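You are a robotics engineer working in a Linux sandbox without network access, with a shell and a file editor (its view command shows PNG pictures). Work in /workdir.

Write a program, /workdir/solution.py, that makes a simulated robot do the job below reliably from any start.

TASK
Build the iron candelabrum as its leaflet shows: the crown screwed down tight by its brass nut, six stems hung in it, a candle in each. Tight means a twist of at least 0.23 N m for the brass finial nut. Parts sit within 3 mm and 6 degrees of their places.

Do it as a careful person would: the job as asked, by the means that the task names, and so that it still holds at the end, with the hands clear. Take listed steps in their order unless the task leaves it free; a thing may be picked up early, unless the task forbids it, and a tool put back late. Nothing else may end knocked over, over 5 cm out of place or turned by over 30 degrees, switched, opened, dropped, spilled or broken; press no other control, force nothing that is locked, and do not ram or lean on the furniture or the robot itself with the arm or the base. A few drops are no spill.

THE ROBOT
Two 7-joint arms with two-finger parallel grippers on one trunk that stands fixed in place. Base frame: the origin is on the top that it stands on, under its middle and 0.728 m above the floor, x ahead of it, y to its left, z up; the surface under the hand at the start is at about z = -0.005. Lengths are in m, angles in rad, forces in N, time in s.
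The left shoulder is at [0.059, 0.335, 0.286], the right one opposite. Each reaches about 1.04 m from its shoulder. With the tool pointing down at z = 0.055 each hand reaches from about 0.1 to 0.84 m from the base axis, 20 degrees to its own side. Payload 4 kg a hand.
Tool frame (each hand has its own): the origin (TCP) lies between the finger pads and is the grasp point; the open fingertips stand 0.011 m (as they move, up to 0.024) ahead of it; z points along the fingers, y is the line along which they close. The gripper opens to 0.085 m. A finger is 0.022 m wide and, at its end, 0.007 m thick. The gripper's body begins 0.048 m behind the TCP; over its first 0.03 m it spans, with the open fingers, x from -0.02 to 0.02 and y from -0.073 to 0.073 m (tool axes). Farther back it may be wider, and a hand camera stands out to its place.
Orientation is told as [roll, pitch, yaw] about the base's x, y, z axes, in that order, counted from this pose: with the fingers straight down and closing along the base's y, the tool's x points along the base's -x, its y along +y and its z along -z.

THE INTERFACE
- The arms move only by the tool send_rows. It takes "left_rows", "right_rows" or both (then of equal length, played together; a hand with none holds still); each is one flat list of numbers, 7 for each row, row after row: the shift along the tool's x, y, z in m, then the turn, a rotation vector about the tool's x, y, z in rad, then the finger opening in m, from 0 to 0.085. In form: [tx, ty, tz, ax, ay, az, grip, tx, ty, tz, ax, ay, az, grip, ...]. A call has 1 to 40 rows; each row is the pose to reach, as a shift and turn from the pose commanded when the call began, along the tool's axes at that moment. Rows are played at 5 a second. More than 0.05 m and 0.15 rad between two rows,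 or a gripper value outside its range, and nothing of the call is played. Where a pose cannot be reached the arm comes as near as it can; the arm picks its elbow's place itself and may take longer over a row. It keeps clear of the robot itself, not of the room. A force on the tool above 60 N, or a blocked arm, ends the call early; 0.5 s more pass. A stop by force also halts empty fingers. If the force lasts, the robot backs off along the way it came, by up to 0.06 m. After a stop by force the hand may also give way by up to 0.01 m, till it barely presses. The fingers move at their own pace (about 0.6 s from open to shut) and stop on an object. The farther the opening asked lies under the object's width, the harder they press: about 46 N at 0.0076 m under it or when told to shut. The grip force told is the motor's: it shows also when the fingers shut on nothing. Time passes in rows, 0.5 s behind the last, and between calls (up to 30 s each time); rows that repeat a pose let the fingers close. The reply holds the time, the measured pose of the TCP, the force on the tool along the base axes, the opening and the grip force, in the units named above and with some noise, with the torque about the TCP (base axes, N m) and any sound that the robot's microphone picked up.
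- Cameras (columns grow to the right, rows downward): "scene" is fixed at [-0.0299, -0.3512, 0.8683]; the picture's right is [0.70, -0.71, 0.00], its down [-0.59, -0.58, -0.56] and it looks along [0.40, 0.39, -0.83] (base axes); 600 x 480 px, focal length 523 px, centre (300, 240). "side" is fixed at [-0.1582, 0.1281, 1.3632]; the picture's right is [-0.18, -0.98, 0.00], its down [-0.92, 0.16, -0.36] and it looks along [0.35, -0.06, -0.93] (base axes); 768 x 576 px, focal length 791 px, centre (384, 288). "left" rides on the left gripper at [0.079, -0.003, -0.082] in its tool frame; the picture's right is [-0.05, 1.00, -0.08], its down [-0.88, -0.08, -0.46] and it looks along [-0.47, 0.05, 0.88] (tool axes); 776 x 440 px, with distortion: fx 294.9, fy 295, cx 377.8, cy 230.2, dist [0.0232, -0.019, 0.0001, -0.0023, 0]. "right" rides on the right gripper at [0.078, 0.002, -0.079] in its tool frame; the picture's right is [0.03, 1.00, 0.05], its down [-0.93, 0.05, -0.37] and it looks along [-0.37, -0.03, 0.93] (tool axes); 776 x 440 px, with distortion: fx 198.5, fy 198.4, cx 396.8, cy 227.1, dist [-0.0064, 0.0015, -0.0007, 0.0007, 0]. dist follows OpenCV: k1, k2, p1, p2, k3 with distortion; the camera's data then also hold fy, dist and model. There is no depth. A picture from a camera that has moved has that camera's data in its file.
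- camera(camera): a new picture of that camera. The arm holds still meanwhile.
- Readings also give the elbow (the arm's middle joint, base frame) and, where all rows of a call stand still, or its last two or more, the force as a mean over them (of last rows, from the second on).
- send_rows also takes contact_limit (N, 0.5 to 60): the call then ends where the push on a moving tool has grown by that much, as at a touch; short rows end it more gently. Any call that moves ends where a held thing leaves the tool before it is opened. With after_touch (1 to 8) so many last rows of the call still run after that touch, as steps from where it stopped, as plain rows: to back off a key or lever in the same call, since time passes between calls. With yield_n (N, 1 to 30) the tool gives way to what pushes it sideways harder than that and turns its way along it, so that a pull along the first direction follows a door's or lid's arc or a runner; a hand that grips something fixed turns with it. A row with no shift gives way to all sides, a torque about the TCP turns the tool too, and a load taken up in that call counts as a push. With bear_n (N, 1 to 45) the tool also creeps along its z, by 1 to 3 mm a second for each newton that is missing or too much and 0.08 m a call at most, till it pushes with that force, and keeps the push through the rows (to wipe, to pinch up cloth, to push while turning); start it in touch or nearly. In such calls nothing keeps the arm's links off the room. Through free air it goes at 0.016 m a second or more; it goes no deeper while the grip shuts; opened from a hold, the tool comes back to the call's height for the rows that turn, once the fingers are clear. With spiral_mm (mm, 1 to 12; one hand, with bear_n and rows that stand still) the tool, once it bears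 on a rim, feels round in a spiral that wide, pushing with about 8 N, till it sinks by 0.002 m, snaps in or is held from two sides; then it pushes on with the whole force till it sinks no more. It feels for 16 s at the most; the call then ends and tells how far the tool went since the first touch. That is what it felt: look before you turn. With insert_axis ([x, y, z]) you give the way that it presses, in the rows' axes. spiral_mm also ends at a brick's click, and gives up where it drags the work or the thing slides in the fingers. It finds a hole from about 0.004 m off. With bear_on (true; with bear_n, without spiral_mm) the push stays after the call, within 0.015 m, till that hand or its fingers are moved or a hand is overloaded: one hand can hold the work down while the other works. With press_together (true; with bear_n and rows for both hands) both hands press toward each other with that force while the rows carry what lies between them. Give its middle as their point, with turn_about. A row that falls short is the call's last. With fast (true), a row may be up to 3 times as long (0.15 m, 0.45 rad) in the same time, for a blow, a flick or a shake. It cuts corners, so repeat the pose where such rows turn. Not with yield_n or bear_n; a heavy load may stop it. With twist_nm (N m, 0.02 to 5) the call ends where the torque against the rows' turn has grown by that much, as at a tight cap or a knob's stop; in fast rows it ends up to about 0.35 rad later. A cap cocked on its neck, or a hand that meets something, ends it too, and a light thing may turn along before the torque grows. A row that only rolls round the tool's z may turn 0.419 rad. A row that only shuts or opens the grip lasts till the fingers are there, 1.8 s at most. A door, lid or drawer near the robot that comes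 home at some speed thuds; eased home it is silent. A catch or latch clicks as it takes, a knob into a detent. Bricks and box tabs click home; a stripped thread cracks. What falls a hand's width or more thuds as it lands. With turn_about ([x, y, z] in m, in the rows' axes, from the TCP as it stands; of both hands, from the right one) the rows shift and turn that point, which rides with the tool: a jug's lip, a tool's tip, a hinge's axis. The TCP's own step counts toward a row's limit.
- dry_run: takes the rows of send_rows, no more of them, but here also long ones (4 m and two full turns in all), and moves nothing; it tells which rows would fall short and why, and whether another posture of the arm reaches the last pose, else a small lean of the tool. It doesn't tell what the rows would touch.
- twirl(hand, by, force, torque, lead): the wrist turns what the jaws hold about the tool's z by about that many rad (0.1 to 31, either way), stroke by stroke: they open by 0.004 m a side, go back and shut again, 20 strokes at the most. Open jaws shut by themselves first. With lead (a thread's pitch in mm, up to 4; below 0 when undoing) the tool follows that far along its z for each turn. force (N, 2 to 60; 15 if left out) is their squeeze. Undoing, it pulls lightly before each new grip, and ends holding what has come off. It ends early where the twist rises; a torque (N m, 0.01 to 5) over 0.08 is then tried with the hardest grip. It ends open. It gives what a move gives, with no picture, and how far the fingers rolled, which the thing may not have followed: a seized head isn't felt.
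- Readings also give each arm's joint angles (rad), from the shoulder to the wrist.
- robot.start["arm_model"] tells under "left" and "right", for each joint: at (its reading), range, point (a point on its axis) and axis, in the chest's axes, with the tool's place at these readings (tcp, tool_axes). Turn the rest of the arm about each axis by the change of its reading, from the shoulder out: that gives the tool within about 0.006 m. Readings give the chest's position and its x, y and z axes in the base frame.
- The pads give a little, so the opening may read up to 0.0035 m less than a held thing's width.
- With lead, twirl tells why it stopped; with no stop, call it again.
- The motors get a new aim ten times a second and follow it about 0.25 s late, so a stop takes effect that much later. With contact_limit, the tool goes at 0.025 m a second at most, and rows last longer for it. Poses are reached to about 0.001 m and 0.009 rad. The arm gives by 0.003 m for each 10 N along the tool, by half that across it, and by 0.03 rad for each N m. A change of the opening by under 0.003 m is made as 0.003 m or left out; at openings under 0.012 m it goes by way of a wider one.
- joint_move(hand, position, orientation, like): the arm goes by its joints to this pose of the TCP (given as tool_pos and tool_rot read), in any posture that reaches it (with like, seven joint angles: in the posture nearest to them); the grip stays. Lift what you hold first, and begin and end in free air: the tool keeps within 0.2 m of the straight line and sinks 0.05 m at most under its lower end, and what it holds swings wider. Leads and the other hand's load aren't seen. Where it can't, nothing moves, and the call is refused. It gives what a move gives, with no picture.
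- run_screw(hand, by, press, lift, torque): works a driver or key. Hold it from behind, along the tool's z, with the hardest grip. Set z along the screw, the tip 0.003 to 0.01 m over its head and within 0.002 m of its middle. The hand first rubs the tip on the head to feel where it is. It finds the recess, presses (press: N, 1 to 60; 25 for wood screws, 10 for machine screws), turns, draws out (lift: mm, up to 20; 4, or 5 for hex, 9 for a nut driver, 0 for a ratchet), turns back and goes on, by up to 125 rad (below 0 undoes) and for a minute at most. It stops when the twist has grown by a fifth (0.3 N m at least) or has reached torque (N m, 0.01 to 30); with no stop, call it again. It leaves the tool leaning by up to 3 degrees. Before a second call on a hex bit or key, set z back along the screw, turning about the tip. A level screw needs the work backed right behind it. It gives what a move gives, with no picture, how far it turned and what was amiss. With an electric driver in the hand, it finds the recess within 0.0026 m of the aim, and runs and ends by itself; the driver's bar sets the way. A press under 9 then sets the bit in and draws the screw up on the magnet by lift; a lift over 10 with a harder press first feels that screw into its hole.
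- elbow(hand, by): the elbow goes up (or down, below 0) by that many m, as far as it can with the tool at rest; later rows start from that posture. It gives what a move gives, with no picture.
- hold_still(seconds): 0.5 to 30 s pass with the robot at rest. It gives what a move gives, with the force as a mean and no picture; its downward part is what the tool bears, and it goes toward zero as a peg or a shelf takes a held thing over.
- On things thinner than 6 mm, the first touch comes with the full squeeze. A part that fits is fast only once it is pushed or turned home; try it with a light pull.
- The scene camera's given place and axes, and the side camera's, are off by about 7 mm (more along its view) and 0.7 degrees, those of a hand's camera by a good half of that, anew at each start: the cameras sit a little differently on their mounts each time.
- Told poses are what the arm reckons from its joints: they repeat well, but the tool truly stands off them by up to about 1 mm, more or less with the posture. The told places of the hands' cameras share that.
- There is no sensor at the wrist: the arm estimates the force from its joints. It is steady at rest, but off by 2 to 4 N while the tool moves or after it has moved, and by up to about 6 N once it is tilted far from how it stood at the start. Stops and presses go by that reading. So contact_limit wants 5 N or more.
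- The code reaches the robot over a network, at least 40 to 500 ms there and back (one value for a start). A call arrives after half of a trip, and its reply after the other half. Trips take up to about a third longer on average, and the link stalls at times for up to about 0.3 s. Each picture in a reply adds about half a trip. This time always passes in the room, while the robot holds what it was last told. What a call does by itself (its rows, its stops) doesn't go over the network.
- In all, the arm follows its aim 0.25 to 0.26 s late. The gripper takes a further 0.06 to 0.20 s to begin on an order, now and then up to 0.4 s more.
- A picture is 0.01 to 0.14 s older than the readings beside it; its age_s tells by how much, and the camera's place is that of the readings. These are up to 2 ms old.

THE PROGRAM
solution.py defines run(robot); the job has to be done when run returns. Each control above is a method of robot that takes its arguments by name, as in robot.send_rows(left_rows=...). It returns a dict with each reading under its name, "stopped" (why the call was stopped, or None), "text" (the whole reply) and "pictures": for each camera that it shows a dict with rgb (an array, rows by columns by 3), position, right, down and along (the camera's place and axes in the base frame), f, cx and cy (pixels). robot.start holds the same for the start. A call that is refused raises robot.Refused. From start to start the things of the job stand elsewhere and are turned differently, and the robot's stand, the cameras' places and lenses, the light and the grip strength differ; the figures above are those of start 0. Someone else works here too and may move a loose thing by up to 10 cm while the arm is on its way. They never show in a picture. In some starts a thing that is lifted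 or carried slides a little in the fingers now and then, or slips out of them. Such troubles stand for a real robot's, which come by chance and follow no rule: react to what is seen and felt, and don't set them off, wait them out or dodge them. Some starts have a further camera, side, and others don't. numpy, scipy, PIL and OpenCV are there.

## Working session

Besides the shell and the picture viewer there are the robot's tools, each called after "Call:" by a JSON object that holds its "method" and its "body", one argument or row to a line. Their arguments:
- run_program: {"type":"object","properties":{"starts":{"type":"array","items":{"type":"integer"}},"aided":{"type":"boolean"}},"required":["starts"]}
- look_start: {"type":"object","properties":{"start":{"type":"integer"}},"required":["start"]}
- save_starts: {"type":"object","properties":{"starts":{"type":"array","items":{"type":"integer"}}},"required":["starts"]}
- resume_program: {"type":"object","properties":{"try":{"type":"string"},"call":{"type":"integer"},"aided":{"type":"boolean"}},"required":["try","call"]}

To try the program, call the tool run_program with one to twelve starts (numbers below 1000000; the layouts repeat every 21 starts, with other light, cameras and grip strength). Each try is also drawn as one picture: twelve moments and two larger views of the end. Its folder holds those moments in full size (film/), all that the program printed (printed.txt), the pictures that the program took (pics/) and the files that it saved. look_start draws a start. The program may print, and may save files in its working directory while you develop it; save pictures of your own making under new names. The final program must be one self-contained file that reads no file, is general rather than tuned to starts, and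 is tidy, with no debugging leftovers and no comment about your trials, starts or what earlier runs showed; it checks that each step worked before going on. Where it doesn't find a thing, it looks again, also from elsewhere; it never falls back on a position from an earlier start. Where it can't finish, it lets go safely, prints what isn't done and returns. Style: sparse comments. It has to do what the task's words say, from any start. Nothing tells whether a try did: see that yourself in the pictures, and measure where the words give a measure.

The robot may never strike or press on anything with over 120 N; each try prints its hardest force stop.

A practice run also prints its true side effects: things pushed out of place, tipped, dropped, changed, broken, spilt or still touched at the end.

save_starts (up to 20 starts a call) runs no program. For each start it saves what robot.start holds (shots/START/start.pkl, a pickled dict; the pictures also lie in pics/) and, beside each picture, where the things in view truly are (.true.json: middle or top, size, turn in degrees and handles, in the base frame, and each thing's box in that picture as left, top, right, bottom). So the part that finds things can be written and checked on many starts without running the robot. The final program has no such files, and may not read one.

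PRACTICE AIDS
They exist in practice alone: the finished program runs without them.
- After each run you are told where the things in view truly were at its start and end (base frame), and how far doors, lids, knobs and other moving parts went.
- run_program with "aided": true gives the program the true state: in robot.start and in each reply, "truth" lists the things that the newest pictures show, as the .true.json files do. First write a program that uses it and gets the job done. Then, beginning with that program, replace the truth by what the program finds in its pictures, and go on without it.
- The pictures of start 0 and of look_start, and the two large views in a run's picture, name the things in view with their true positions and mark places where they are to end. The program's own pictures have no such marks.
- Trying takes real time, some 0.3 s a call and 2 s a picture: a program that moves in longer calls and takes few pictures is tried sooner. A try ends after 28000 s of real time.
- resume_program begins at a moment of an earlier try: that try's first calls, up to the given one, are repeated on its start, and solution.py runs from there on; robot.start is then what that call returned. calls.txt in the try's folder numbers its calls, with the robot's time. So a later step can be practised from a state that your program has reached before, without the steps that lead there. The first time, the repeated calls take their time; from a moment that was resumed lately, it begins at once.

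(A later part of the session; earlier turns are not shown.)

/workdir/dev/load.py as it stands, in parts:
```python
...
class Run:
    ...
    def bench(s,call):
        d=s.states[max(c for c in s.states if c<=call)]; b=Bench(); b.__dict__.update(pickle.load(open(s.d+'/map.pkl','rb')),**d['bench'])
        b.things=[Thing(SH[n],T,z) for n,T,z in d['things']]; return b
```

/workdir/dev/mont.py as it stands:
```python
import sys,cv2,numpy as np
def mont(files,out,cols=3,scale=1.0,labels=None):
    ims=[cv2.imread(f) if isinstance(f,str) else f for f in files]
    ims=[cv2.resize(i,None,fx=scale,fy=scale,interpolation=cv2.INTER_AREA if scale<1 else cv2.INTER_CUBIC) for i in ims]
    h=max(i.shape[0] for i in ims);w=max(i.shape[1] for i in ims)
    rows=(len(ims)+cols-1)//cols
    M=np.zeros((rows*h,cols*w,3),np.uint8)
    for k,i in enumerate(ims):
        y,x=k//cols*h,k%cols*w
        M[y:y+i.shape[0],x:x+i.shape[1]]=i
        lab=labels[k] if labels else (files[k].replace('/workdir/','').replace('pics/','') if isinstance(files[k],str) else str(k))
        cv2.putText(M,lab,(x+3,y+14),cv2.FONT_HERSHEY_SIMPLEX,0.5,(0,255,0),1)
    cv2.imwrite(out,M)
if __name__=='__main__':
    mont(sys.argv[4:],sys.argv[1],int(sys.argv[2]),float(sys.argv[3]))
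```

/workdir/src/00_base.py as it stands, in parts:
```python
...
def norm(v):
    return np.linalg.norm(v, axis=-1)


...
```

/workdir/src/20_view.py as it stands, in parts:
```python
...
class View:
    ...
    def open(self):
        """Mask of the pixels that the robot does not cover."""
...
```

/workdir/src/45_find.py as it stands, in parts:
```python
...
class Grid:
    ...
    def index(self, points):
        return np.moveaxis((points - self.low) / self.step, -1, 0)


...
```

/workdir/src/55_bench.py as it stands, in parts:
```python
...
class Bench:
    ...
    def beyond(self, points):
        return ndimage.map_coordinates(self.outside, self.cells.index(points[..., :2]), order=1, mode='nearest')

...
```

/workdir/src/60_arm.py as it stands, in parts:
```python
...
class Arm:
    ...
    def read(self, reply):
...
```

```bash
cd /workdir && cat dev/mock.py dev/t_map.py dev/t_moved.py dev/log.py dev/mk.sh dev/odd.sh; ls runs runs/028* | head -80
```

```text
"""mock.py runfolder [call]: plays the planner against a perfect robot (no vision)."""
import sys,os,pickle,re,time
sys.path.insert(0,'/workdir'); os.chdir('/tmp')
import numpy as np, solution as S
from solution import *
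folder='/workdir/runs/'+sys.argv[1]; start=int(re.search(r'start(\d+)',folder).group(1))
st=pickle.load(open(folder+'/states.pkl','rb'))[0]; call=int(sys.argv[2]) if len(sys.argv)>2 else min(st)
class R:
    class Refused(Exception): pass
    def __init__(s):
        s.start=pickle.load(open('/workdir/shots/0/start.pkl','rb')); s.t=0; s.r=dict(s.start)
    def out(s,a,q,stopped=None):
        T=a.chain.forward(q)[0]
        s.r.update({a.name+'_tool_pos':T[:3,3],a.name+'_tool_rot':as_angles(T),a.name+'_joint angles':q,'stopped':stopped,'text':''}); return dict(s.r)
    def joint_move(s,hand,position,orientation,like):
        a=B.arms[hand=='right']; s.t+=abs(a.q-like).max()/.33+1; return s.out(a,np.array(like))
    def camera(s,camera):
        a=B.arms[camera=='right']; T=a.T@a.lens
        return dict(pictures={camera:dict(s.start['pictures'][camera],position=T[:3,3],right=T[:3,0],down=T[:3,1],along=T[:3,2])})
    def twirl(s,hand,**k):
        a=B.arms[hand=='right']; s.t+=240; s.r[hand+'_gripper_width']=.045; return s.out(a,a.chain.solve(shifted(a.T,-EZ*.009),a.q),'the twist at the wrist rose to the torque asked for')
    def send_rows(s,left_rows=None,right_rows=None,**k):
        a=B.arms[left_rows is None]; rows=np.reshape(left_rows or right_rows,(-1,7)); q=a.q; s.t+=len(rows)*.2+.8
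        assert len(rows)<=40; d=np.diff(np.vstack([np.zeros(7),rows]),axis=0); assert norm(d[:,:3]).max()<=.05 and norm(d[:,3:6]).max()<=(.419 if abs(d[:,:5]).max()<1e-6 else .15),d
        if k.get('contact_limit') in (5,6): rows[:,:3]*=1-(.006 if k['contact_limit']==6 else .008)/norm(rows[-1,:3])
        for r in rows:
            q2=a.chain.solve(a.T@pose(rot(r[3:6]),r[:3]),q)
            if q2 is None or a.chain.margin(q2).min()<0: print('   !!! row unreachable'); break
            q=q2
        g=rows[-1,6]; w=a.width if a.load else B.visit.grip.width if B.visit else 0
        s.r[a.name+'_gripper_width']=max(g,w)
        return s.out(a,q,'touch' if k.get('contact_limit') in (5,6) else None)
SMOKE=os.environ.get('SMOKE'); r=R(); B=Builder(S._Robot(r) if SMOKE else r); d=S._restore(B,folder,call)
for a,x in zip(B.arms,d['arms']): r.r[a.name+'_gripper_width']=a.empty_width+.002 if a.load else a.grip; a.read(r.out(a,x[6]))
if SMOKE:
    f0=S.fit
    def f(g,*a,**k): f0(g,*a,**k); return Thing(g.shape,g.T,g.size,.7)
    S.fit=f; c0=Fitter.check_load; n=[0]
    def c(s,a):
        n[0]+=1
        if n[0]==3: raise Askew('test')
        if n[0]==7: raise Trouble('test')
        return c0(s,a)
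    Fitter.check_load=c
else: S.in_sight=lambda *a:1; Explorer.snap=lambda *a:None; Surveyor.confirm=lambda *a,**k:True; Fitter.check_load=lambda s,a,*x,**k:None; Surveyor.review=lambda s,*a,**k:print(' REVIEW')
Fitter.is_down=lambda *a:True
if os.environ.get('PRE'): exec(os.environ['PRE'])
B.work(); print('UNDONE',B.undone(),'t%.0f cpu%.0f'%(r.t,time.process_time()))
"t_map.py run call : top map round the loose lying parts"
exec(open('/workdir/dev/load.py').read())
R=Run(sys.argv[1]); call=int(sys.argv[2]); b=R.bench(call)
im=np.full((900,1300,3),255,np.uint8)
def px(p): return (int(650-p[1]*1000),int(800-p[0]*1000))
for p in b.clutter[np.argsort(b.clutter[:,2])]: cv2.circle(im,px(p),1,(int(np.clip(255-p[2]*900,0,255)),0,int(np.clip(p[2]*900,0,255))),-1)
for t in b.things:
    for p in t.points()[::2]: cv2.circle(im,px(p),1,(0,150,0) if t.axis[2]>.9 else (0,0,0),-1)
if b.wall: n,d=b.wall; t=np.cross(EZ,n); cv2.line(im,px(n*d-t),px(n*d+t),(0,0,0))
for y in(-.33,0,.33): cv2.circle(im,px((.06*(y!=0),y)),50,(0,0,0))
cv2.imwrite('/workdir/v/a.png',cv2.resize(im,None,fx=.7,fy=.7,interpolation=cv2.INTER_AREA))
import pickle,sys,numpy as np
for name in sys.argv[1:]:
    raw=pickle.load(open('/workdir/runs/'+name+'/states.pkl','rb'))[1]; last={}
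    for r in raw:
        for x in r[2] or []:
            n=x['name']
            if n.split()[-1] in('stem','candle','nut','ring'): continue
            if n not in last or np.linalg.norm(np.subtract(x['centre'],last[n][0]))>.004: print(name,r[0],n,x['centre'],x['size'],x['tilt'],'(last seen %s)'%(last[n][1]) if n in last else '')
            last[n]=(x['centre'],r[0])


# ======================================================== development logging
import time as _t, pickle as _p, sys as _s, traceback as _tb
cv2.setNumThreads(1)
_N, _E = [0, 0], []
_SH = {k.name: k for k in COUNTS}
Shape.__reduce__ = lambda s: (str, (s.name,))
def _mm(v): return '[' + ' '.join('%.1f' % (1000 * x) for x in v) + ']'
class _Robot:
    def __init__(s, r): s.r, s.start, s.Refused, s.t = r, r.start, r.Refused, r.start['t']
    def __getattr__(s, n):
        def call(**k):
            _N[0] += 1; cpu = _t.process_time() - s.__dict__.get('cpu', 0); prev = s.__dict__.get('x')
            try: x = getattr(s.r, n)(**k)
            except s.Refused as e:
                _N[0] -= 1; print('  REFUSED', n, e, {a: np.round(b, 3).tolist() if a != 'hand' else b for a, b in k.items() if 'rows' not in a}); raise
            s.cpu, s.x = _t.process_time(), None if n == 'camera' else x
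            if n == 'joint_move' and prev:
                key = k['hand'] + '_joint angles'; e = x['t'] - prev['t'] - min(cpu, 30) - abs(np.subtract(x[key], prev[key])).max() / .35; _E.append(e)
                if e > np.median(_E) + .7: print(' SLOW jump by %.1f' % (e - np.median(_E)))
            if n == 'camera': _N[1] += 1; s.truth = x.get('truth'); return x
            s.t = x.get('t', s.t)
            h = k.get('hand') or ('left' if 'left_rows' in k else 'right')
            extra = [l[:150].replace('the force on the tool changed by as much as was asked', 'TOUCH').split('; the commanded')[0] for l in x['text'].split('\n') if l and not l.startswith(('t:', 'stops so far', 'left_', 'right_', 'chest', 'left joints', 'right joints'))]
            print('    #%d' % _N[0], n[:5], h[0], 't%.0f' % s.t, _mm(x[h + '_tool_pos']), 'F', np.round(x[h + '_ft_force'], 0), 'w%.1f' % (1000 * x[h + '_gripper_width']),
                  *['%s=%s' % (a, b) for a, b in k.items() if a in ('contact_limit', 'bear_n', 'spiral_mm')], *['!' + e for e in extra])
            return x
        return call
def _wrap(cls, name, before=None, after=None):
    f = getattr(cls, name)
    def g(s, *a, **k):
        b = before(s, *a, **k) if before else None
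        r = f(s, *a, **k)
        if after: after(s, r, b, *a, **k)
        return r
    setattr(cls, name, g)
_fit0, _last = fit, []
def fit(*a, **k):
    r = _fit0(*a, **k); _last.append(r); del _last[:-12]; return r
def _th(t): return '%s %s t%.1f' % (t.shape.name, _mm(t.at(0)), np.degrees(np.arccos(np.clip(t.axis[2], -1, 1))))
def _true(s, t):
    L = [x for x in (getattr(s.robot, '__dict__', {}).get('truth') or []) if t.shape.name in x['name'].split()[-2:] and not (t.shape is CANDLE and 'stem' in x['name'])]
    if not L: return ''
    c = t.at(t.shape.points[:, 2].max() / 2); x = min(L, key=lambda x: norm(x['centre'] - c)); return ' TRUE %s t%s' % (_mm(x['centre'] - c), x['tilt'])
_wrap(Surveyor, 'confirm', lambda s, t, *a, **k: t.at(0), lambda s, r, b, t, v, *a, **k: print('   see', _th(t), 'moved', _mm(_last[-1].at(0) - b), 'm%.2f' % _last[-1].match, 'n%d' % len(v), 'yaw%.1f' % np.degrees(np.arctan2(t.T[1, 0], t.T[0, 0])) * (t.shape is CROWN) if r else 'NOT SEEN', _true(s, t)))
_wrap(Fitter, 'check_load', lambda s, a: a.load, lambda s, r, b, a: print('   held', _th(a.held), 'slid', _mm(a.load.at(0) - b.at(0)), 'm', *['%.2f' % f.match for f in _last[-3:]], _true(s, a.held)))
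_wrap(Fitter, 'inspect', lambda s, a: a.load, lambda s, r, b, a: print(' INSPECTED', _th(a.held), 'slid', _mm(a.load.at(0) - b.at(0)), 'm', *['%.2f' % f.match for f in _last[-3:]], _true(s, a.held)))
_wrap(Builder, 'recover', lambda s, t: isinstance(t, Askew) and print('  askew', _th(s.visit.arm.held), 'm', *['%.2f' % f.match for f in _last[-4:]], _true(s, s.visit.arm.held)))
def _v(v): return '%s cost %.1f lean %d w%.0f/%.0f way %s' % (v.arm.name, v.cost, np.degrees(lean(v.tool)), 1e3 * v.grip.width, 1e3 * v.opening, _mm(v.loaded[0]))
_wrap(Fitter, 'grasp', lambda s, v, *a, **k: print(' GRASP', _th(v.site.thing), _v(v)))
_wrap(Fitter, 'insert', lambda s, a, *_: print(' INSERT', _th(s.visit.site.thing), _v(s.visit)), lambda s, r, b, a, *_: print('   inserted, off', _mm(a.held.at(0) - r.at(0))))
_wrap(Fitter, 'lay', lambda s, a, *_: print(' LAY', _th(s.visit.site.thing), _v(s.visit)))
_wrap(Surveyor, 'find', lambda s, *a: list(s.bench.things), lambda s, r, b, *a: print(' FOUND', *['\n     %s m%.2f' % (_th(t), t.match) for t in s.bench.things if t not in b], 'missing', [k.name for k in s.missing()], 'hints', [_mm(h) for h in r]))
_wrap(Fitter, 'steady', None, lambda s, r, b, *a: print(' STEADY', bool(r)))
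_route0 = plan_route
def plan_route(arm, goal, obstacles, hazard, rng):
    t0 = _t.process_time(); r = _route0(arm, goal, obstacles, hazard, rng); T, P, _ = arm.chain.forward(along_route(r, .025))
    b = np.concatenate([placed(T, arm.hand()), arm_balls(P)], 1); h, g = hazard(b), obstacles.room(b); L = abs(np.diff(r, axis=0)).max(1).sum()
    if h.max() > max(h[0], h[-1]) + 1 or g.min() < min(g[0], g[-1], .012) - .003 or L > 6 or _t.process_time() - t0 > 3 or h.max() > 4:
        print(' ROUTE %s legs %d len %.1f hazard %.1f/%.1f/%.1f gap %.0f/%.0f/%.0f cpu %.1f' % (arm.name, len(r) - 1, L, h[0], h.max(), h[-1], 1e3 * g[0], 1e3 * g.min(), 1e3 * g[-1], _t.process_time() - t0))
    return r
_wrap(Arm, 'jump', None, lambda s, r, b, q: abs(q - s.q).max() > .6 and print(' POSTURE off by', np.round(s.q - q, 2)))
_views = []
def _keep(s, v, b, arm, *_):
    c = copy.copy(v); c.rgb = c._open = None; c.mount = arm.name; _views.append((_N[0], c.__dict__, s.robot.truth, arm.load and (arm.load.shape.name, arm.held.T)))
_wrap(Explorer, 'snap', None, _keep)
def _state(s):
    b = s.bench
    if not hasattr(s, '_saved'):
        s._saved = 1; _p.dump(dict(surface=b.surface.astype(np.float32), clutter=b.clutter, unseen=b.unseen), open('map.pkl', 'wb'))
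    own = {k: v for k, v in s.__dict__.items() if isinstance(v, (bool, int, float, np.ndarray)) and k != '_saved'}
    _states[_N[0]] = dict(things=[(t.shape.name, t.T, t.size) for t in b.things], bench=dict(outside=b.outside, table=b.table, wall=b.wall, size=b.size), own=own,
        arms=[(a.mount.__dict__, s.rest[a], a.lens, a.grip, a.load and (a.load.shape.name, a.load.T, a.load.size), a.empty_width, a.q, a.T) for a in s.arms])
    _p.dump((_states, _views), open('states.pkl', 'wb'))
    print('STEP at call', _N[0], 't%.0f cpu%.0f' % (s.robot.t, _t.process_time()), [len(b.mounted(k)) for k in SEATS])
_states = {}
_wrap(Builder, 'step', _state)
def _restore(s, folder, call):
    d = _p.load(open(folder + '/states.pkl', 'rb'))[0][call]
    s.bench.__dict__.update(_p.load(open(folder + '/map.pkl', 'rb')), **d['bench']); s.__dict__.update(d['own'])
    s.bench.things = [Thing(_SH[n], T, z) for n, T, z in d['things']]
    if 'outside' not in d['bench']:
        now, s.bench.things = s.bench.things, [Thing(_SH[n], T, z) for n, T, z in next(iter(_p.load(open(folder + '/states.pkl', 'rb'))[0].values()))['things']]; s.bench.fence([a.chain.shoulder for a in s.arms]); s.bench.things = []; [s.bench.add(t) for t in now]
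    for a, (m, rest, a.lens, a.grip, load, a.empty_width, *_) in zip(s.arms, d['arms']):
        a.mount.__dict__.update(m); s.rest[a] = rest; a.load = load and Thing(_SH[load[0]], *load[1:])
    _N[0] = call
    return d
_run = run
def run(robot):
    r = _Robot(robot)
    if RESUME:
        r.start = dict(r.start, pictures={h: robot.camera(camera=h)['pictures'][h] for h in ('left', 'right')})
        def build(s): _restore(s, *RESUME); _N[0] += 2; s.work()
        Builder.build = build
    try: _run(r)
    except Exception: print('CRASH', _tb.format_exc())
    _p.dump((_states, _views), open('states.pkl', 'wb'))
    print('END t%.0f cpu%.0f calls %d pics %d' % (r.t, _t.process_time(), *_N))
    print('\n' * 0 + ' ' * 4000)
#!/bin/bash
# mk.sh [folder call] : development build
cd /workdir; cat src/*.py dev/log.py > solution.py
if [ -n "$1" ]; then echo "RESUME = ('/workdir/runs/$1', $2)" >> solution.py; else echo "RESUME = None" >> solution.py; fi
python -c "import solution"
#!/bin/bash
# odd.sh run [width]: only the unusual lines
/workdir/dev/brief.sh $1 ${2:-140} | grep -v "^ INSERT.*cost [0-5]\.\|^STEP\|^ GRASP.*cost [0-5]\.\|^ FOUND $\|^ FOUND missing \[\]\|^     [a-z]* \[.*missing \['nut', 'stem\|^ FOUND missing \['nut', 'stem\|twirl\|spiral_mm\|^ STEADY True" | grep -v "missing \[\] hints\|SLOW jump by 0\|^ ROUTE.*hazard 0.0.0.0.0.0\|^ LAY\|^ INSERT.*cost [6-9]\." | uniq -c | sed 's/^ *1 //'
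runs:
003_start0
004_start0
005_start0
006_start0
007_start0
008_start0
009_start0
010_start0
011_start0
012_start10
012_start12
012_start17
012_start22
012_start4
012_start7
013_start10
013_start12
013_start14
013_start15
013_start17
013_start19
013_start22
013_start4
013_start6
013_start7
014_start0
014_start14
014_start2
015_start0
015_start14
015_start2
016_start14
016_start2
016_start3
016_start4
016_start5
016_start6
016_start7
016_start8
017_start14
017_start2
017_start3
017_start4
017_start5
017_start6
017_start7
017_start8
018_start8
019_start8
020_start8
021_start10
021_start11
021_start12
021_start13
021_start15
021_start16
021_start17
021_start18
022_start10
022_start11
022_start14
022_start18
022_start19
022_start20
022_start21
022_start8
023_start20
024_start20
025_start20
026_start20
027_start21
028_start13
028_start22
028_start25
028_start27
028_start28
028_start29
028_start30
028_start31
```

```bash
cd /workdir && cat dev/load.py | head -50; cat > dev/t_tall.py <<'EOF'
"t_tall.py runs : how the map covers the true decoys"
exec(open('/workdir/dev/load.py').read())
for name in sys.argv[1:]:
    R=Run(name); st=pickle.load(open('/workdir/runs/'+name+'/states.pkl','rb'))[0]
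    if not st: continue
    b=R.bench(min(st)); seen={}
    for r in R.raw:
        for x in r[2] or []:
            seen.setdefault(x['name'],x)
    for n,x in seen.items():
        if n.split()[-1] in('stem','candle','nut','ring','crown','foot','rack','strip'): continue
        c=np.array(x['centre']); s=np.array(x['size']); top=c[2]+s[2]/2
        if s[2]<0.09: continue
        rad=max(s[:2])/2
        near=b.clutter[norm(b.clutter[:,:2]-c[:2])<rad+.015]
        un=ndimage.map_coordinates(b.unseen,b.cells.index(c[None,:2]),order=1,mode='nearest')[0]
        print(name,n[:24].ljust(24),np.round(c[:2]*1000),np.round(s*1000),'top %.0f'%(top*1000),'| pts %d top %.0f'%(len(near),1000*near[:,2].max(initial=0)),'unseen %.0f'%(un*1000),'beyond %.0f'%(1000*(b.beyond(c[None])[0])))
EOF
python dev/t_tall.py $(cd runs; ls -d 028* 022* 021*) 2>&1 | grep -v leaflet
```

```text
import sys,json,glob,os,pickle,time
import numpy as np,cv2
np.set_printoptions(precision=4,suppress=True,linewidth=200)
sys.path.insert(0,'/workdir/dev')
from mont import mont
for _f in sorted(glob.glob('/workdir/src/*.py')): exec(compile(open(_f).read(),_f,'exec'))
def pics(d): return [f for f in sorted(glob.glob(d+'/pics/*.png'),key=lambda f:int(f.split('/')[-1].split('_')[0])) if '/000_' not in f]
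def bright(v,g=.7): return (255*(v.rgb[:,:,::-1]/255.)**g).astype(np.uint8).copy()
def survey(s,cal=True):
    d=[x for x in sorted(glob.glob(f'/workdir/runs/*_start{s}')) if os.path.exists(x+'/raw.pkl')][-1]
    raw=pickle.load(open(d+'/raw.pkl','rb'));M={'left':Mount(),'right':Mount()};V=[];T=[]
    for f,(h,p,args,tr) in zip(pics(d),raw):
        V.append(View(dict(p,rgb=cv2.imread(f)[:,:,::-1]),M[h],*args));V[-1].name=h
        for t in tr or []:
            if not any(t['name']==o['name'] and norm(np.subtract(t['centre'],o['centre']))<.005 for o in T): T.append(t)
    if not cal: return V,T
    if not os.path.exists(d+'/cal.pkl'):
        calibrate(V);pickle.dump(({h:m.fix for h,m in M.items()},0,0),open(d+'/cal.pkl','wb'))
    fx,S,P=pickle.load(open(d+'/cal.pkl','rb'))
    for h in M: M[h].fix=fx[h]
    for v in V: v.refresh()
    if not os.path.exists(d+'/pts.pkl'): pickle.dump(surfaces([Depth(a,b) for a,b in stereo_pairs(V)]),open(d+'/pts.pkl','wb'))
    C=pickle.load(open(d+'/pts.pkl','rb'))
    return V,T,table_height(C),C
ALL=[10,4,7,17,12,22,15,6,19,14]
def scene(s):
    V,T,tz,C=survey(s);d=[x for x in sorted(glob.glob(f'/workdir/runs/*_start{s}')) if os.path.exists(x+'/raw.pkl')][-1]
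    if not os.path.exists(d+'/big.pkl'):
        F=find_big(FOOT,V,*AREA,tz,np.arange(.88,1.13,.03));B=[F]+[find_big(k,V,*AREA,tz,[F.size]) for k in(CROWN,RACK,STRIP)]
        pickle.dump([(b.T,b.size,b.match) for b in B],open(d+'/big.pkl','wb'))
    return V,T,tz,C,[Thing(k,*x) for k,x in zip((FOOT,CROWN,RACK,STRIP),pickle.load(open(d+'/big.pkl','rb')))]
def draw(v,things,k=3,pad=25,g=.6,others=()):
    P=np.vstack([v.project(t.points()) for t in things]);a=np.clip(P.min(0)-pad,0,np.array(v.size)-9).astype(int);b=np.clip(P.max(0)+pad,9,v.size).astype(int)
    im=cv2.resize(bright(v,g)[a[1]:b[1],a[0]:b[0]],None,fx=k,fy=k,interpolation=cv2.INTER_CUBIC)
    for t in things:
        p,n,o=t.edges(v,[x for x in list(things)+list(others) if x is not t])
        for q,oo in zip((v.project(p)-a+.5)*k,o): cv2.circle(im,(int(q[0]),int(q[1])),1,(0,255,0) if oo else (255,100,0),-1)
    return im
SH={k.name:k for k in COUNTS}
class Run:
    def __init__(s,name):
        s.d='/workdir/runs/'+name; s.states,s.raw=pickle.load(open(s.d+'/states.pkl','rb'))[:2]; s.files=pics(s.d)
        s.M={h:Mount() for h in('left','right')}
        if s.states:
            for h,a in zip(s.M,s.states[min(s.states)]['arms']): s.M[h].__dict__.update(a[0])
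        s.files=s.files[len(s.files)-len(s.raw):]; s.calls=[r[0] for r in s.raw]
    def view(s,call):
        k=s.calls.index(call); v=View.__new__(View); v.__dict__.update(s.raw[k][1]); v.name=v.mount; v.mount=s.M[v.mount]
        v.rgb=np.ascontiguousarray(cv2.imread(s.files[k])[:,:,::-1]); v.refresh(); v.truth=s.raw[k][2] if len(s.raw[k])>2 else None; v.call=call; return v
    def views(s,a,b): return [s.view(c) for c in s.calls if a<=c<=b]
021_start10 framed grape picture     [468. 677.] [126.  89. 167.] top 162 | pts 129 top 166 unseen 176 beyond 1000
021_start10 small red wine bottle    [-216. -291.] [ 50.  50. 193.] top 92 | pts 21 top 21 unseen 206 beyond 1000
021_start11 turned oak post          [  80. -511.] [ 29.  29. 135.] top 142 | pts 0 top 0 unseen 350 beyond 1000
021_start11 carafe                   [ 522. -522.] [104. 104. 266.] top 267 | pts 90 top 45 unseen 30 beyond 1000
021_start11 small red wine bottle    [ 289. -513.] [ 52.  52. 188.] top 127 | pts 172 top 56 unseen 70 beyond 1000
021_start12 opened merlot bottle     [ 641. -512.] [ 72.  72. 304.] top 298 | pts 402 top 176 unseen 350 beyond 1000
021_start12 oak stave                [250. 540.] [ 39.  23. 174.] top 174 | pts 175 top 155 unseen 70 beyond 1000
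021_start12 small red wine bottle    [ 299. -705.] [ 47.  47. 181.] top 102 | pts 114 top 34 unseen 50 beyond 1000
021_start12 turned oak post          [ 108. -719.] [ 26.  26. 122.] top 109 | pts 39 top 39 unseen 127 beyond 1000
021_start13 opened syrah bottle      [ 55. 522.] [ 74.  74. 294.] top 292 | pts 12 top 43 unseen 318 beyond 1000
021_start13 small red wine bottle    [ 256. -473.] [ 46.  46. 170.] top 104 | pts 135 top 39 unseen 50 beyond 1000
021_start13 turned oak post          [  82. -604.] [ 25.  25. 118.] top 114 | pts 11 top 39 unseen 208 beyond 1000
021_start15 small red wine bottle    [ 212. -497.] [ 46.  46. 171.] top 106 | pts 123 top 36 unseen 50 beyond 1000
021_start15 oak stave                [ 83. 771.] [ 36.  21. 161.] top 158 | pts 52 top 34 unseen 161 beyond 1000
021_start15 turned oak post          [  30. -576.] [ 26.  26. 121.] top 116 | pts 0 top 0 unseen 350 beyond 1000
021_start15 framed grape picture     [454. 594.] [116.  82. 153.] top 145 | pts 63 top 144 unseen 136 beyond 1000
021_start16 small red wine bottle    [ 264. -543.] [ 51.  51. 192.] top 125 | pts 190 top 50 unseen 70 beyond 1000
021_start16 turned oak post          [  61. -621.] [ 28.  28. 134.] top 136 | pts 8 top 46 unseen 239 beyond 1000
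021_start17 small red wine bottle    [ 293. -508.] [ 47.  47. 179.] top 82 | pts 0 top 0 unseen 30 beyond 1000
021_start17 oak stave                [356. 734.] [ 38.  23. 171.] top 174 | pts 157 top 155 unseen 83 beyond 1000
021_start18 carafe                   [492. 254.] [ 94.  94. 240.] top 235 | pts 45 top 32 unseen 30 beyond 1000
021_start18 oak stave                [249. 480.] [ 41.  24. 184.] top 185 | pts 75 top 63 unseen 212 beyond 1000
021_start18 ice bucket               [ 131. -556.] [198. 189. 183.] top 178 | pts 223 top 180 unseen 345 beyond 1000
021_start18 small red wine bottle    [ 340. -755.] [ 47.  47. 177.] top 76 | pts 0 top 0 unseen 30 beyond 1000
022_start10 opened merlot bottle     [460. 693.] [ 78.  78. 328.] top 322 | pts 280 top 266 unseen 350 beyond 168
022_start10 small red wine bottle    [-216. -291.] [ 50.  50. 193.] top 92 | pts 18 top 20 unseen 206 beyond 157
022_start11 turned oak post          [  80. -511.] [ 29.  29. 135.] top 142 | pts 0 top 0 unseen 300 beyond 181
022_start11 small red wine bottle    [ 289. -513.] [ 52.  52. 188.] top 127 | pts 190 top 55 unseen 70 beyond 184
022_start11 tumbler                  [191. 692.] [85. 83. 98.] top 97 | pts 85 top 103 unseen 79 beyond 156
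022_start14 opened merlot bottle     [ 454. -375.] [ 73.  73. 308.] top 301 | pts 563 top 301 unseen 45 beyond 99
022_start14 small red wine bottle    [ 173. -512.] [ 48.  48. 182.] top 113 | pts 122 top 43 unseen 70 beyond 192
022_start18 oak stave                [249. 480.] [ 41.  24. 184.] top 185 | pts 73 top 58 unseen 175 beyond 216
022_start18 opened merlot bottle     [596. 327.] [ 72.  72. 304.] top 299 | pts 374 top 184 unseen 350 beyond 301
022_start18 ice bucket               [ 131. -556.] [198. 189. 183.] top 178 | pts 155 top 180 unseen 346 beyond 117
022_start18 small red wine bottle    [ 340. -755.] [ 47.  47. 177.] top 76 | pts 0 top 0 unseen 30 beyond 185
022_start19 opened syrah bottle      [ 662. -406.] [ 78.  78. 309.] top 300 | pts 518 top 244 unseen 350 beyond 137
022_start19 opened merlot bottle     [117. 543.] [ 73.  73. 309.] top 300 | pts 106 top 183 unseen 350 beyond 141
022_start19 small red wine bottle    [ 298. -565.] [ 46.  46. 171.] top 91 | pts 119 top 31 unseen 50 beyond 184
022_start20 framed grape picture     [ 570. -545.] [129.  91. 171.] top 170 | pts 588 top 169 unseen 90 beyond 176
022_start20 carafe                   [ 20. 606.] [104. 104. 265.] top 264 | pts 21 top 126 unseen 267 beyond 163
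022_start20 small red wine bottle    [ 183. -576.] [ 51.  51. 187.] top 124 | pts 143 top 52 unseen 70 beyond 209
022_start20 turned oak post          [ -24. -592.] [ 29.  29. 135.] top 140 | pts 0 top 0 unseen 350 beyond 275
022_start21 small red wine bottle    [ 326. -603.] [ 48.  48. 196.] top 123 | pts 152 top 53 unseen 66 beyond 207
022_start21 oak stave                [251. 780.] [ 41.  24. 181.] top 182 | pts 123 top 146 unseen 50 beyond 283
022_start21 turned oak post          [ 122. -633.] [ 28.  28. 132.] top 132 | pts 83 top 111 unseen 140 beyond 275
022_start8 small red wine bottle    [ 245. -610.] [ 54.  54. 194.] top 171 | pts 237 top 99 unseen 110 beyond 221
022_start8 opened syrah bottle      [256. 523.] [ 86.  86. 342.] top 336 | pts 135 top 221 unseen 350 beyond 98
022_start8 steel spittoon           [662. 526.] [173. 168. 164.] top 159 | pts 311 top 151 unseen 350 beyond 177
022_start8 turned oak post          [  34. -609.] [ 29.  29. 137.] top 184 | pts 0 top 0 unseen 350 beyond 275
028_start13 opened syrah bottle      [ 55. 522.] [ 74.  74. 294.] top 292 | pts 0 top 0 unseen 333 beyond 161
028_start13 small red wine bottle    [ 256. -473.] [ 46.  46. 170.] top 104 | pts 129 top 39 unseen 50 beyond 171
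028_start22 opened merlot bottle     [ 638. -475.] [ 75.  75. 317.] top 314 | pts 403 top 212 unseen 350 beyond 77
028_start22 oak stave                [266. 463.] [ 42.  25. 188.] top 191 | pts 158 top 169 unseen 95 beyond 233
028_start22 framed grape picture     [ 123. -635.] [122.  86. 161.] top 158 | pts 414 top 160 unseen 215 beyond 107
028_start25 tumbler                  [ 521. -263.] [84. 81. 96.] top 92 | pts 135 top 94 unseen 30 beyond 71
028_start25 turned oak post          [ 138. -487.] [ 28.  28. 133.] top 100 | pts 0 top 0 unseen 136 beyond 172
028_start25 small red wine bottle    [ 341. -455.] [ 50.  50. 191.] top 90 | pts 0 top 0 unseen 30 beyond 197
028_start25 framed grape picture     [571. 628.] [127.  89. 168.] top 164 | pts 182 top 163 unseen 82 beyond 157
028_start27 turned oak post          [ 151. -489.] [ 26.  26. 123.] top 130 | pts 0 top 0 unseen 162 beyond 173
028_start27 small red wine bottle    [ 342. -461.] [ 46.  46. 180.] top 120 | pts 151 top 46 unseen 62 beyond 182
028_start28 opened merlot bottle     [537. 372.] [ 72.  72. 305.] top 298 | pts 520 top 295 unseen 259 beyond 184
028_start28 carafe                   [ 92. 516.] [ 94.  94. 241.] top 234 | pts 0 top 0 unseen 185 beyond 167
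028_start28 oak stave                [295. 677.] [ 42.  25. 186.] top 186 | pts 175 top 157 unseen 50 beyond 301
028_start28 small red wine bottle    [  99. -592.] [ 48.  48. 181.] top 113 | pts 125 top 44 unseen 70 beyond 192
028_start28 turned oak post          [ -94. -582.] [ 26.  26. 123.] top 122 | pts 0 top 0 unseen 350 beyond 272
028_start29 small red wine bottle    [ 245. -610.] [ 54.  54. 194.] top 171 | pts 225 top 99 unseen 110 beyond 221
028_start29 opened syrah bottle      [257. 522.] [ 86.  86. 342.] top 336 | pts 250 top 230 unseen 350 beyond 98
028_start29 steel spittoon           [663. 525.] [173. 168. 164.] top 159 | pts 226 top 158 unseen 350 beyond 174
028_start29 turned oak post          [  33. -609.] [ 29.  29. 137.] top 184 | pts 0 top 0 unseen 332 beyond 275
028_start30 opened merlot bottle     [ 633. -403.] [ 75.  75. 317.] top 310 | pts 528 top 208 unseen 350 beyond 155
028_start30 small red wine bottle    [ 211. -513.] [ 48.  48. 183.] top 114 | pts 135 top 44 unseen 63 beyond 196
028_start30 tumbler                  [115. 525.] [80. 78. 92.] top 85 | pts 12 top 83 unseen 96 beyond 125
028_start30 ice bucket               [669. 532.] [206. 196. 190.] top 183 | pts 758 top 196 unseen 201 beyond 247
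028_start31 framed grape picture     [468. 677.] [126.  89. 167.] top 162 | pts 174 top 163 unseen 186 beyond 151
028_start31 small red wine bottle    [-216. -291.] [ 50.  50. 193.] top 92 | pts 0 top 0 unseen 206 beyond 156
```

```bash
cd /workdir && python dev/t_tall.py $(cd runs; ls -d 028* 022*) 2>&1 | grep leaflet; cat src/15_hand.py | head -60; grep -n "def balls" -A8 src/30_shape.py; grep -n "hazard" src/*.py | grep -v "^src/55\|^src/60"
```

```text
022_start10 candelabrum leaflet      [606.  45.] [460. 213. 291.] top 286 | pts 3424 top 296 unseen 220 beyond 133
022_start11 candelabrum leaflet      [650. 229.] [438. 207. 268.] top 267 | pts 3114 top 246 unseen 210 beyond 97
022_start14 candelabrum leaflet      [561. 208.] [377. 173. 238.] top 231 | pts 2869 top 244 unseen 192 beyond 83
022_start18 candelabrum leaflet      [596. -56.] [394. 196. 272.] top 267 | pts 2988 top 269 unseen 252 beyond 121
022_start19 candelabrum leaflet      [571. 203.] [442. 181. 263.] top 254 | pts 3202 top 262 unseen 217 beyond 145
022_start20 candelabrum leaflet      [516. 220.] [424. 194. 268.] top 267 | pts 3870 top 277 unseen 222 beyond 85
022_start21 candelabrum leaflet      [616. 168.] [458. 210. 290.] top 285 | pts 3619 top 281 unseen 252 beyond 129
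022_start8 candelabrum leaflet      [690. 104.] [421. 201. 285.] top 279 | pts 2931 top 279 unseen 230 beyond 162
028_start13 candelabrum leaflet      [544. 182.] [406. 168. 240.] top 238 | pts 3179 top 249 unseen 198 beyond 111
028_start22 candelabrum leaflet      [ 548. -140.] [449. 206. 283.] top 280 | pts 3985 top 287 unseen 246 beyond 116
028_start25 candelabrum leaflet      [650. 276.] [464. 212. 257.] top 252 | pts 3749 top 262 unseen 206 beyond 89
028_start27 candelabrum leaflet      [615. 270.] [408. 189. 241.] top 234 | pts 3091 top 250 unseen 208 beyond 137
028_start28 candelabrum leaflet      [518.  45.] [419. 192. 265.] top 258 | pts 3659 top 275 unseen 206 beyond 101
028_start29 candelabrum leaflet      [690. 104.] [421. 201. 285.] top 279 | pts 2612 top 239 unseen 350 beyond 160
028_start30 candelabrum leaflet      [639. 117.] [420. 193. 265.] top 258 | pts 3126 top 262 unseen 208 beyond 96
028_start31 candelabrum leaflet      [606.  45.] [460. 213. 291.] top 286 | pts 3185 top 297 unseen 220 beyond 130
# ---------------------------------------------------------------- shape of the robot

def fingertip(opening):
    """How far the fingertips stand ahead of the TCP."""
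    return np.sqrt(0.0575 ** 2 - (opening / 2 - 0.0057) ** 2) - 0.033


def knuckle(opening):
    drive = 0.8 * (1 - opening / WIDE) - 0.13
    return 0.0306 + 0.0318 * np.cos(drive), -0.0835 + 0.0318 * np.sin(drive)


def finger_blocks(opening):
    """The links of both fingers, each as the eight corners of a block in the tool frame."""
    w, tip, (ky, kz) = opening / 2, fingertip(opening), knuckle(opening)
    outlines = [
        (0.011, [(w, tip), (w + 0.0075, tip), (w, tip - 0.038), (w + 0.0075, tip - 0.038)]),
        (0.008, [(w + 0.006, tip - 0.005), (w + 0.009, tip - 0.005), (w + 0.006, tip - 0.036), (w + 0.017, tip - 0.036)]),
        (0.014, [(w + 0.002, tip - 0.037), (w + 0.018, tip - 0.035), (w + 0.002, tip - 0.052), (w + 0.032, tip - 0.048)]),
        (0.0198, [(w + 0.001, tip - 0.038), (w + 0.014, tip - 0.041), (0.006, -0.074), (0.022, -0.081)]),
        (0.0198, [(w + 0.018, tip - 0.046), (w + 0.032, tip - 0.045), (ky - 0.008, kz), (ky + 0.008, kz)])]
    return [np.array([(sx * x, sy * y, z) for sx in (-1, 1) for y, z in corners])
            for x, corners in outlines for sy in (-1, 1)]


def block(low, high):
    return np.array([(x, y, z) for x in (low[0], high[0]) for z in (low[2], high[2]) for y in (low[1], high[1])])


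def skin(corners, step):
    """Points on the faces of an eight-cornered block."""
    c = corners.reshape(2, 2, 2, 3)
    weights = []
    for k in range(3):
        t = np.linspace(0, 1, int(np.ceil(norm(np.diff(c, axis=k)).max() / step)) + 1)
        weights.append(np.stack([1 - t, t], 1))
    grid = np.einsum('ia,jb,kc,abcd->ijkd', *weights, c)
    outer = np.ones(grid.shape[:3], bool)
    outer[1:-1, 1:-1, 1:-1] = False
    return grid[outer]


PALM = block((-0.03, -0.04, -0.095), (0.03, 0.04, -0.064))


def beads(a, b, radius):
    """Balls (x, y, z, radius) that fill a rod."""
    centres = np.linspace(a, b, int(np.ceil(norm(np.subtract(b, a)) / min(1.2 * radius, 0.03))) + 1)
    return np.c_[centres, np.full(len(centres), radius)]


def placed(T, balls):
    centres = balls[..., :3] @ np.swapaxes(T[..., :3, :3], -1, -2) + T[..., None, :3, 3]
    return np.concatenate([centres, np.broadcast_to(balls[..., 3:], centres.shape[:-1] + (1,))], -1)


@functools.lru_cache(64)
def hand_balls(opening):
    w, tip = opening / 2, fingertip(opening)
    half = [beads((x, w + 0.004, tip - 0.004), (x, w + 0.004, tip - 0.032), 0.004) for x in (-0.007, 0, 0.007)]
141:    def balls(self):
142-        return np.c_[carry(self.T, self.shape.core * self.size), np.full(len(self.shape.core), 0.0035)]
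143-
144-    def is_at(self, other, within=0.006):
145-        return self.shape is other.shape and norm(self.at(0.03) - other.at(0.03)) < within and self.axis @ other.axis > 0.85
146-
147-    def hides(self, points, eye):
148-        return self.shape.hides(self.local(points), self.local(eye))
149-
src/70_plan.py:23:                + self.bench.hazard(links))
src/72_grips.py:172:    plain = np.array([site.cost for site, _ in stances]) + 1.2 * lean(tools) ** 2 + 2 * reach.bench.hazard(balls) + shunned(reach.arm, tools)
src/80_look.py:49:            for q in waypoints(plan_route(arm, goal, obstacles, self.bench.hazard, self.rng), 0.55 if arm.load else 1.0):
src/80_look.py:66:        costs = costs + 40 * (Obstacles.AMPLE - gaps) + 3 * self.bench.hazard(balls) + 2 * self.in_the_way(self.other(arm))
```

```bash
cd /workdir && cat src/72_grips.py; sed -n 50,70p dev/load.py
```

```text
# ---------------------------------------------------------------- ways to take a part and to put it down

@dataclass(eq=False)
class Grip:
    """A way to hold a part, as the tool's pose in the part's frame. Only a firm one serves to seat it."""
    tool: np.ndarray
    width: float
    cost: float = 0.0
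    firm: bool = True
    play: float = 0.0


def pinches(tip, ahead, across, width, cost=0.0, firm=True):
    return [Grip(pose(np.stack([np.cross(y, ahead), y, ahead], 1), tip - ahead * fingertip(width)), width, cost, firm)
            for y in (across, -across)]


def round_grips(width, floor, tilts, deepest, cost=0.0, firm=True):
    """Grips across a round body, tilted from its axis; the pads stay above floor and pass the axis by deepest at most."""
    grips = []
    for tilt in np.radians(tilts):
        sine, cosine = np.sin(tilt), np.cos(tilt)
        past = min(0.007 * sine, deepest - 0.011 * abs(cosine)) * (tilt > 0)
        grips += pinches(EZ * (floor + 0.011 * sine) - EX * past, -cosine * EZ - sine * EX, EY, width, cost + 0.6 * (tilt > 0), firm)
    return grips


def grips_for(shape, size):
    tilts = range(0, 91, 15)
    if shape is FOOT:
        return round_grips(0.0346 * size, 0.107 * size, [0], 0)
    if shape is CROWN:
        out = heading(np.pi / 6)
        return pinches((RING_RADIUS * out + 0.005 * EZ) * size, -EZ, out, 0.003)
    if shape is NUT:
        return round_grips(0.0308 * size, 0.004, [0], 0) + round_grips(0.0308 * size, 0.0025, tilts[2:], 0.0154 * size - 0.003)
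    if shape is CANDLE:
        deepest = 0.00965 * size - 0.0028
        return (round_grips(0.0193 * size, 0.057 * size, tilts[:3], 0.012) + round_grips(0.0193 * size, 0.048 * size, tilts[3:], deepest)
                + [grip for floor in (0.004, 0.03) for grip in round_grips(0.0193 * size, floor, (60, 90, 115, 140), deepest, 1, False)])
    return (round_grips(0.0253 * size, CUP_FLOOR * size + 0.003, tilts, 0.013)
            + [grip for floor in (0.012, 0.045) for grip in round_grips(0.01 * size, floor * size, (60, 75, 90, 110, 135), 0.006, 3 - 50 * floor, False)]
            + pinches((0.0152 * EX + 0.0868 * EZ) * size, -EX, EZ, 0.005, 2, False))


def eye_grips(size):
    return [Grip(shifted(grip.tool, EYES[0] * size), grip.width) for grip in round_grips(0.02 * size, -0.003, (45, 60, 75, 90), 0.015)]


def level_frame(thing):
    """The frame of a round thing, with x upward if it lies."""
    axis = thing.axis
    up = unit(EZ - axis[2] * axis)
    return pose(np.stack([up, np.cross(axis, up), axis], 1), thing.at(0)) if axis[2] ** 2 < 0.98 else thing.T


def odd_grips(thing, room, rng):
    """The roomiest of many shallow, slanting and skewed pinches: good enough to drag a part out of a corner."""
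    points, radii = thing.points(), norm(thing.shape.points[:, :2]) * thing.size
    low, high = np.array([(0.002, thing.shape.points[:, 2].max()), (-1.2, 1.2), (-1.2, 1.2), (-0.45, 0.45), (-0.008, 0.008), (0.001, 0.006), (-1, 1)]).T

    def rate(numbers):
        height, x, y, skew, aside, past, side = numbers
        ahead = -rot((x, y, 0))[:, 2]
        across = rot(ahead * skew) @ unit(np.cross(thing.axis, ahead)) * (1 if side > 0 else -1)
        R = np.stack([np.cross(across, ahead), across, ahead], 1)
        local = (points - thing.at(height)) @ R - (aside, 0, past)
        inside = (abs(local[:, 0]) < 0.009) & (abs(local[:, 2] + 0.018) < 0.018)
        span = 2 * abs(local[(abs(local[:, 0]) < 0.013) & (local[:, 2] < 0.002), 1]).max(initial=0)
        width = 2 * radii[inside].max(initial=0)
        grip = Grip(pose(R, thing.at(height) + R @ (aside, 0, past - fingertip(width))), width, 0, False, max(span - width - 0.003, 0))
        if not (0.008 < width < 0.034 and -0.002 < span - width < 0.014):
            return np.inf, numbers, grip
        gaps = room(placed(grip.tool, hand_with(width + grip.play + SNUG))[:, None])
        grip.tool, grip.cost = inverse(level_frame(thing)) @ grip.tool, 6 * abs(skew) + 150 * abs(aside) + 300 * (0.006 - past)
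        return grip.cost + 600 * np.maximum(0.005 - gaps, 0).sum(), numbers, grip

    found = []
    for best in sorted(map(rate, rng.uniform(low, high, (3000, 7))), key=lambda rated: rated[0])[:20]:
        for spread in np.linspace(0.1, 0.01, 150):
            best = min(best, rate(np.clip(rng.normal(best[1], spread * (high - low)), low, high)), key=lambda rated: rated[0])
        found.append(best[2])
    return found


@dataclass(eq=False)
class Site:
    """A pose at which a part is taken or put, and the free ways out of it, each a cost and a list of shifts."""
    thing: Thing
    ways: list
    cost: float = 0.0
    carrier: Thing = None

    def stances(self, grip):
        count = 6 if self.thing.shape is CROWN else 24
        return level_frame(self.thing) @ np.array([pose(rot(EZ * 2 * np.pi * k / count)) for k in range(count)]) @ grip.tool


def along_way(shifts, step):
    corners = [np.zeros(3), *shifts]
    return np.vstack([corners[0]] + [np.linspace(a, b, int(norm(b - a) / step) + 2)[1:] for a, b in zip(corners, corners[1:])])


def slides(thing, lengths):
    return [length * way + 0.003 * EZ for length in lengths for way in heading(np.arange(12) * np.pi / 6 + np.arctan2(*thing.axis[1::-1]))]


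def scraping(thing, room, shifts):
    gaps = room(thing.balls() + np.pad(along_way(shifts, 0.004), ((0, 0), (0, 1)))[2:, None])
    return 400 * np.maximum(0.0025 - gaps, 0).sum() + 15 * norm(shifts[0][:2])


def site_of(thing, bench, cost=0.0):
    carrier = bench.socket(thing)
    if carrier:
        out = thing.axis * (ENTRY[thing.shape] * thing.size + 0.004)
        return Site(thing, [(0, [out, out + EZ * (0.026 if carrier.shape is not STRIP else 0.075)])], cost, carrier)
    room, ways = Obstacles([(bench.solid([thing]), 0)], [], -1).room, []
    for shifts in [[0.11 * EZ]] + [[slide, slide + 0.11 * EZ] for slide in slides(thing, (0.012, 0.03, 0.06, 0.1))]:
        ways.append((scraping(thing, room, shifts), shifts))
        if ways[0][0] < 0.3:
            break
    return Site(thing, sorted(ways, key=lambda way: way[0])[:3], cost)


def ways_out(thing, bench):
    """A site for each way along the table that would bring a part more into the open."""
    solid = bench.solid([thing])
    room, plan_view = Obstacles([(solid, 0)], [], -1).room, spatial.cKDTree(solid[:, :2])

    def crowded(shift):
        points = thing.balls()[:, :3] + shift
        free = np.minimum(plan_view.query(points[:, :2])[0], bench.wall[1] - 0.06 - points @ bench.wall[0] if bench.wall else 1)
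        return 200 * np.maximum(0.05 - free, 0).mean()

    sites = [Site(thing, [(0, [slide])], scraping(thing, room, [slide]) + crowded(slide))
             for slide in slides(thing, (0.025, 0.05, 0.08, 0.12)) if crowded(slide) < crowded(0) - 0.5]
    return sorted(sites, key=lambda site: site.cost)[:14]


@dataclass(eq=False)
class Visit:
    """How an arm stands at a site; the empty hand comes or goes by one shift, the loaded hand by a list of them."""
    cost: float
    arm: Arm
    site: Site
    grip: Grip
    tool: np.ndarray
    opening: float
    empty: np.ndarray
    loaded: list
    first: np.ndarray
    last: np.ndarray


SNUG, TIGHTEST = 0.008, -0.003


def narrowness(gap):
    return np.where(gap > TIGHTEST, 50 * (Obstacles.AMPLE - gap) + 600 * np.maximum(0.005 - gap, 0), np.inf)


def best_visit(reach, sites, grip, coming_from, taking, shunned, limit=np.inf):
    """The best way to take the part from one of these sites, or to put it there, if one costs less than the limit."""
    empty_hand, shut_hand = hand_with(grip.width + grip.play + SNUG), hand_with(grip.width)
    toll = 1 if taking else 2
    stances = [(site, T) for site in sites for T in site.stances(grip) if lean(T) < 1.65]
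    if not stances:
        return None
    tools = np.array([T for _, T in stances])
    balls = placed(tools, empty_hand)
    plain = np.array([site.cost for site, _ in stances]) + 1.2 * lean(tools) ** 2 + 2 * reach.bench.hazard(balls) + shunned(reach.arm, tools)
    bounds, best = plain + narrowness(reach.room(balls)), None

    def gap_on(T, hand, shifts):
        return reach.room(placed(T, hand) + np.pad(along_way(shifts, 0.012), ((0, 0), (0, 1)))[:, None]).min()

    for k in np.argsort(bounds):
        if bounds[k] >= limit - 0.3:
            break
        site, T = stances[k]
        q, awkward = reach.postures(T)
        if bounds[k] + (awkward + toll * travel_cost(coming_from, q)).min(initial=np.inf) >= limit:
            continue
        gap, empty = max(((gap_on(T, empty_hand, [shift]), shift) for shift in (-0.075 * T[:3, 2], 0.075 * unit(2 * EZ - T[:3, 2]))),
                         key=lambda way: round(way[0], 3))
        squeeze, loaded = min(((cost + narrowness(min(gap, gap_on(T, shut_hand, shifts))), shifts) for cost, shifts in site.ways),
                              key=lambda way: way[0])
        path = [shifted(T, shift) for shift in (empty, *along_way(loaded, 0.06))]
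        first, last, awkward = reach.through(path if taking else path[::-1])
        costs = plain[k] + squeeze + awkward + toll * travel_cost(coming_from, first)
        if costs.min(initial=np.inf) < limit:
            limit, opening = costs.min(), max(grip.width + grip.play + SNUG + np.clip(gap - 0.002, 0, 0.01), 0.013)
            best = Visit(limit, reach.arm, site, grip, T, opening, empty, loaded, first[costs.argmin()], last[costs.argmin()])
    return best


def best_transfer(reaches, source, goals, grips, shunned, limit=np.inf):
    """The cheapest way to bring a part from its site to one of the goals: the cost and the visit that takes it."""
    best = None
    for grip, reach in itertools.product(grips, reaches):
        take = best_visit(reach, [source], grip, reach.arm.q, True, shunned, limit - grip.cost - 0.7)
        put = take and best_visit(reach, goals, grip, take.last, False, shunned, limit - grip.cost - take.cost)
        if put:
            limit, best = grip.cost + take.cost + put.cost, take
    return (limit, best) if best else (np.inf, None)


    def views(s,a,b): return [s.view(c) for c in s.calls if a<=c<=b]
    def bench(s,call):
        d=s.states[max(c for c in s.states if c<=call)]; b=Bench(); b.__dict__.update(pickle.load(open(s.d+'/map.pkl','rb')),**d['bench'])
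        b.things=[Thing(SH[n],T,z) for n,T,z in d['things']]; return b
```

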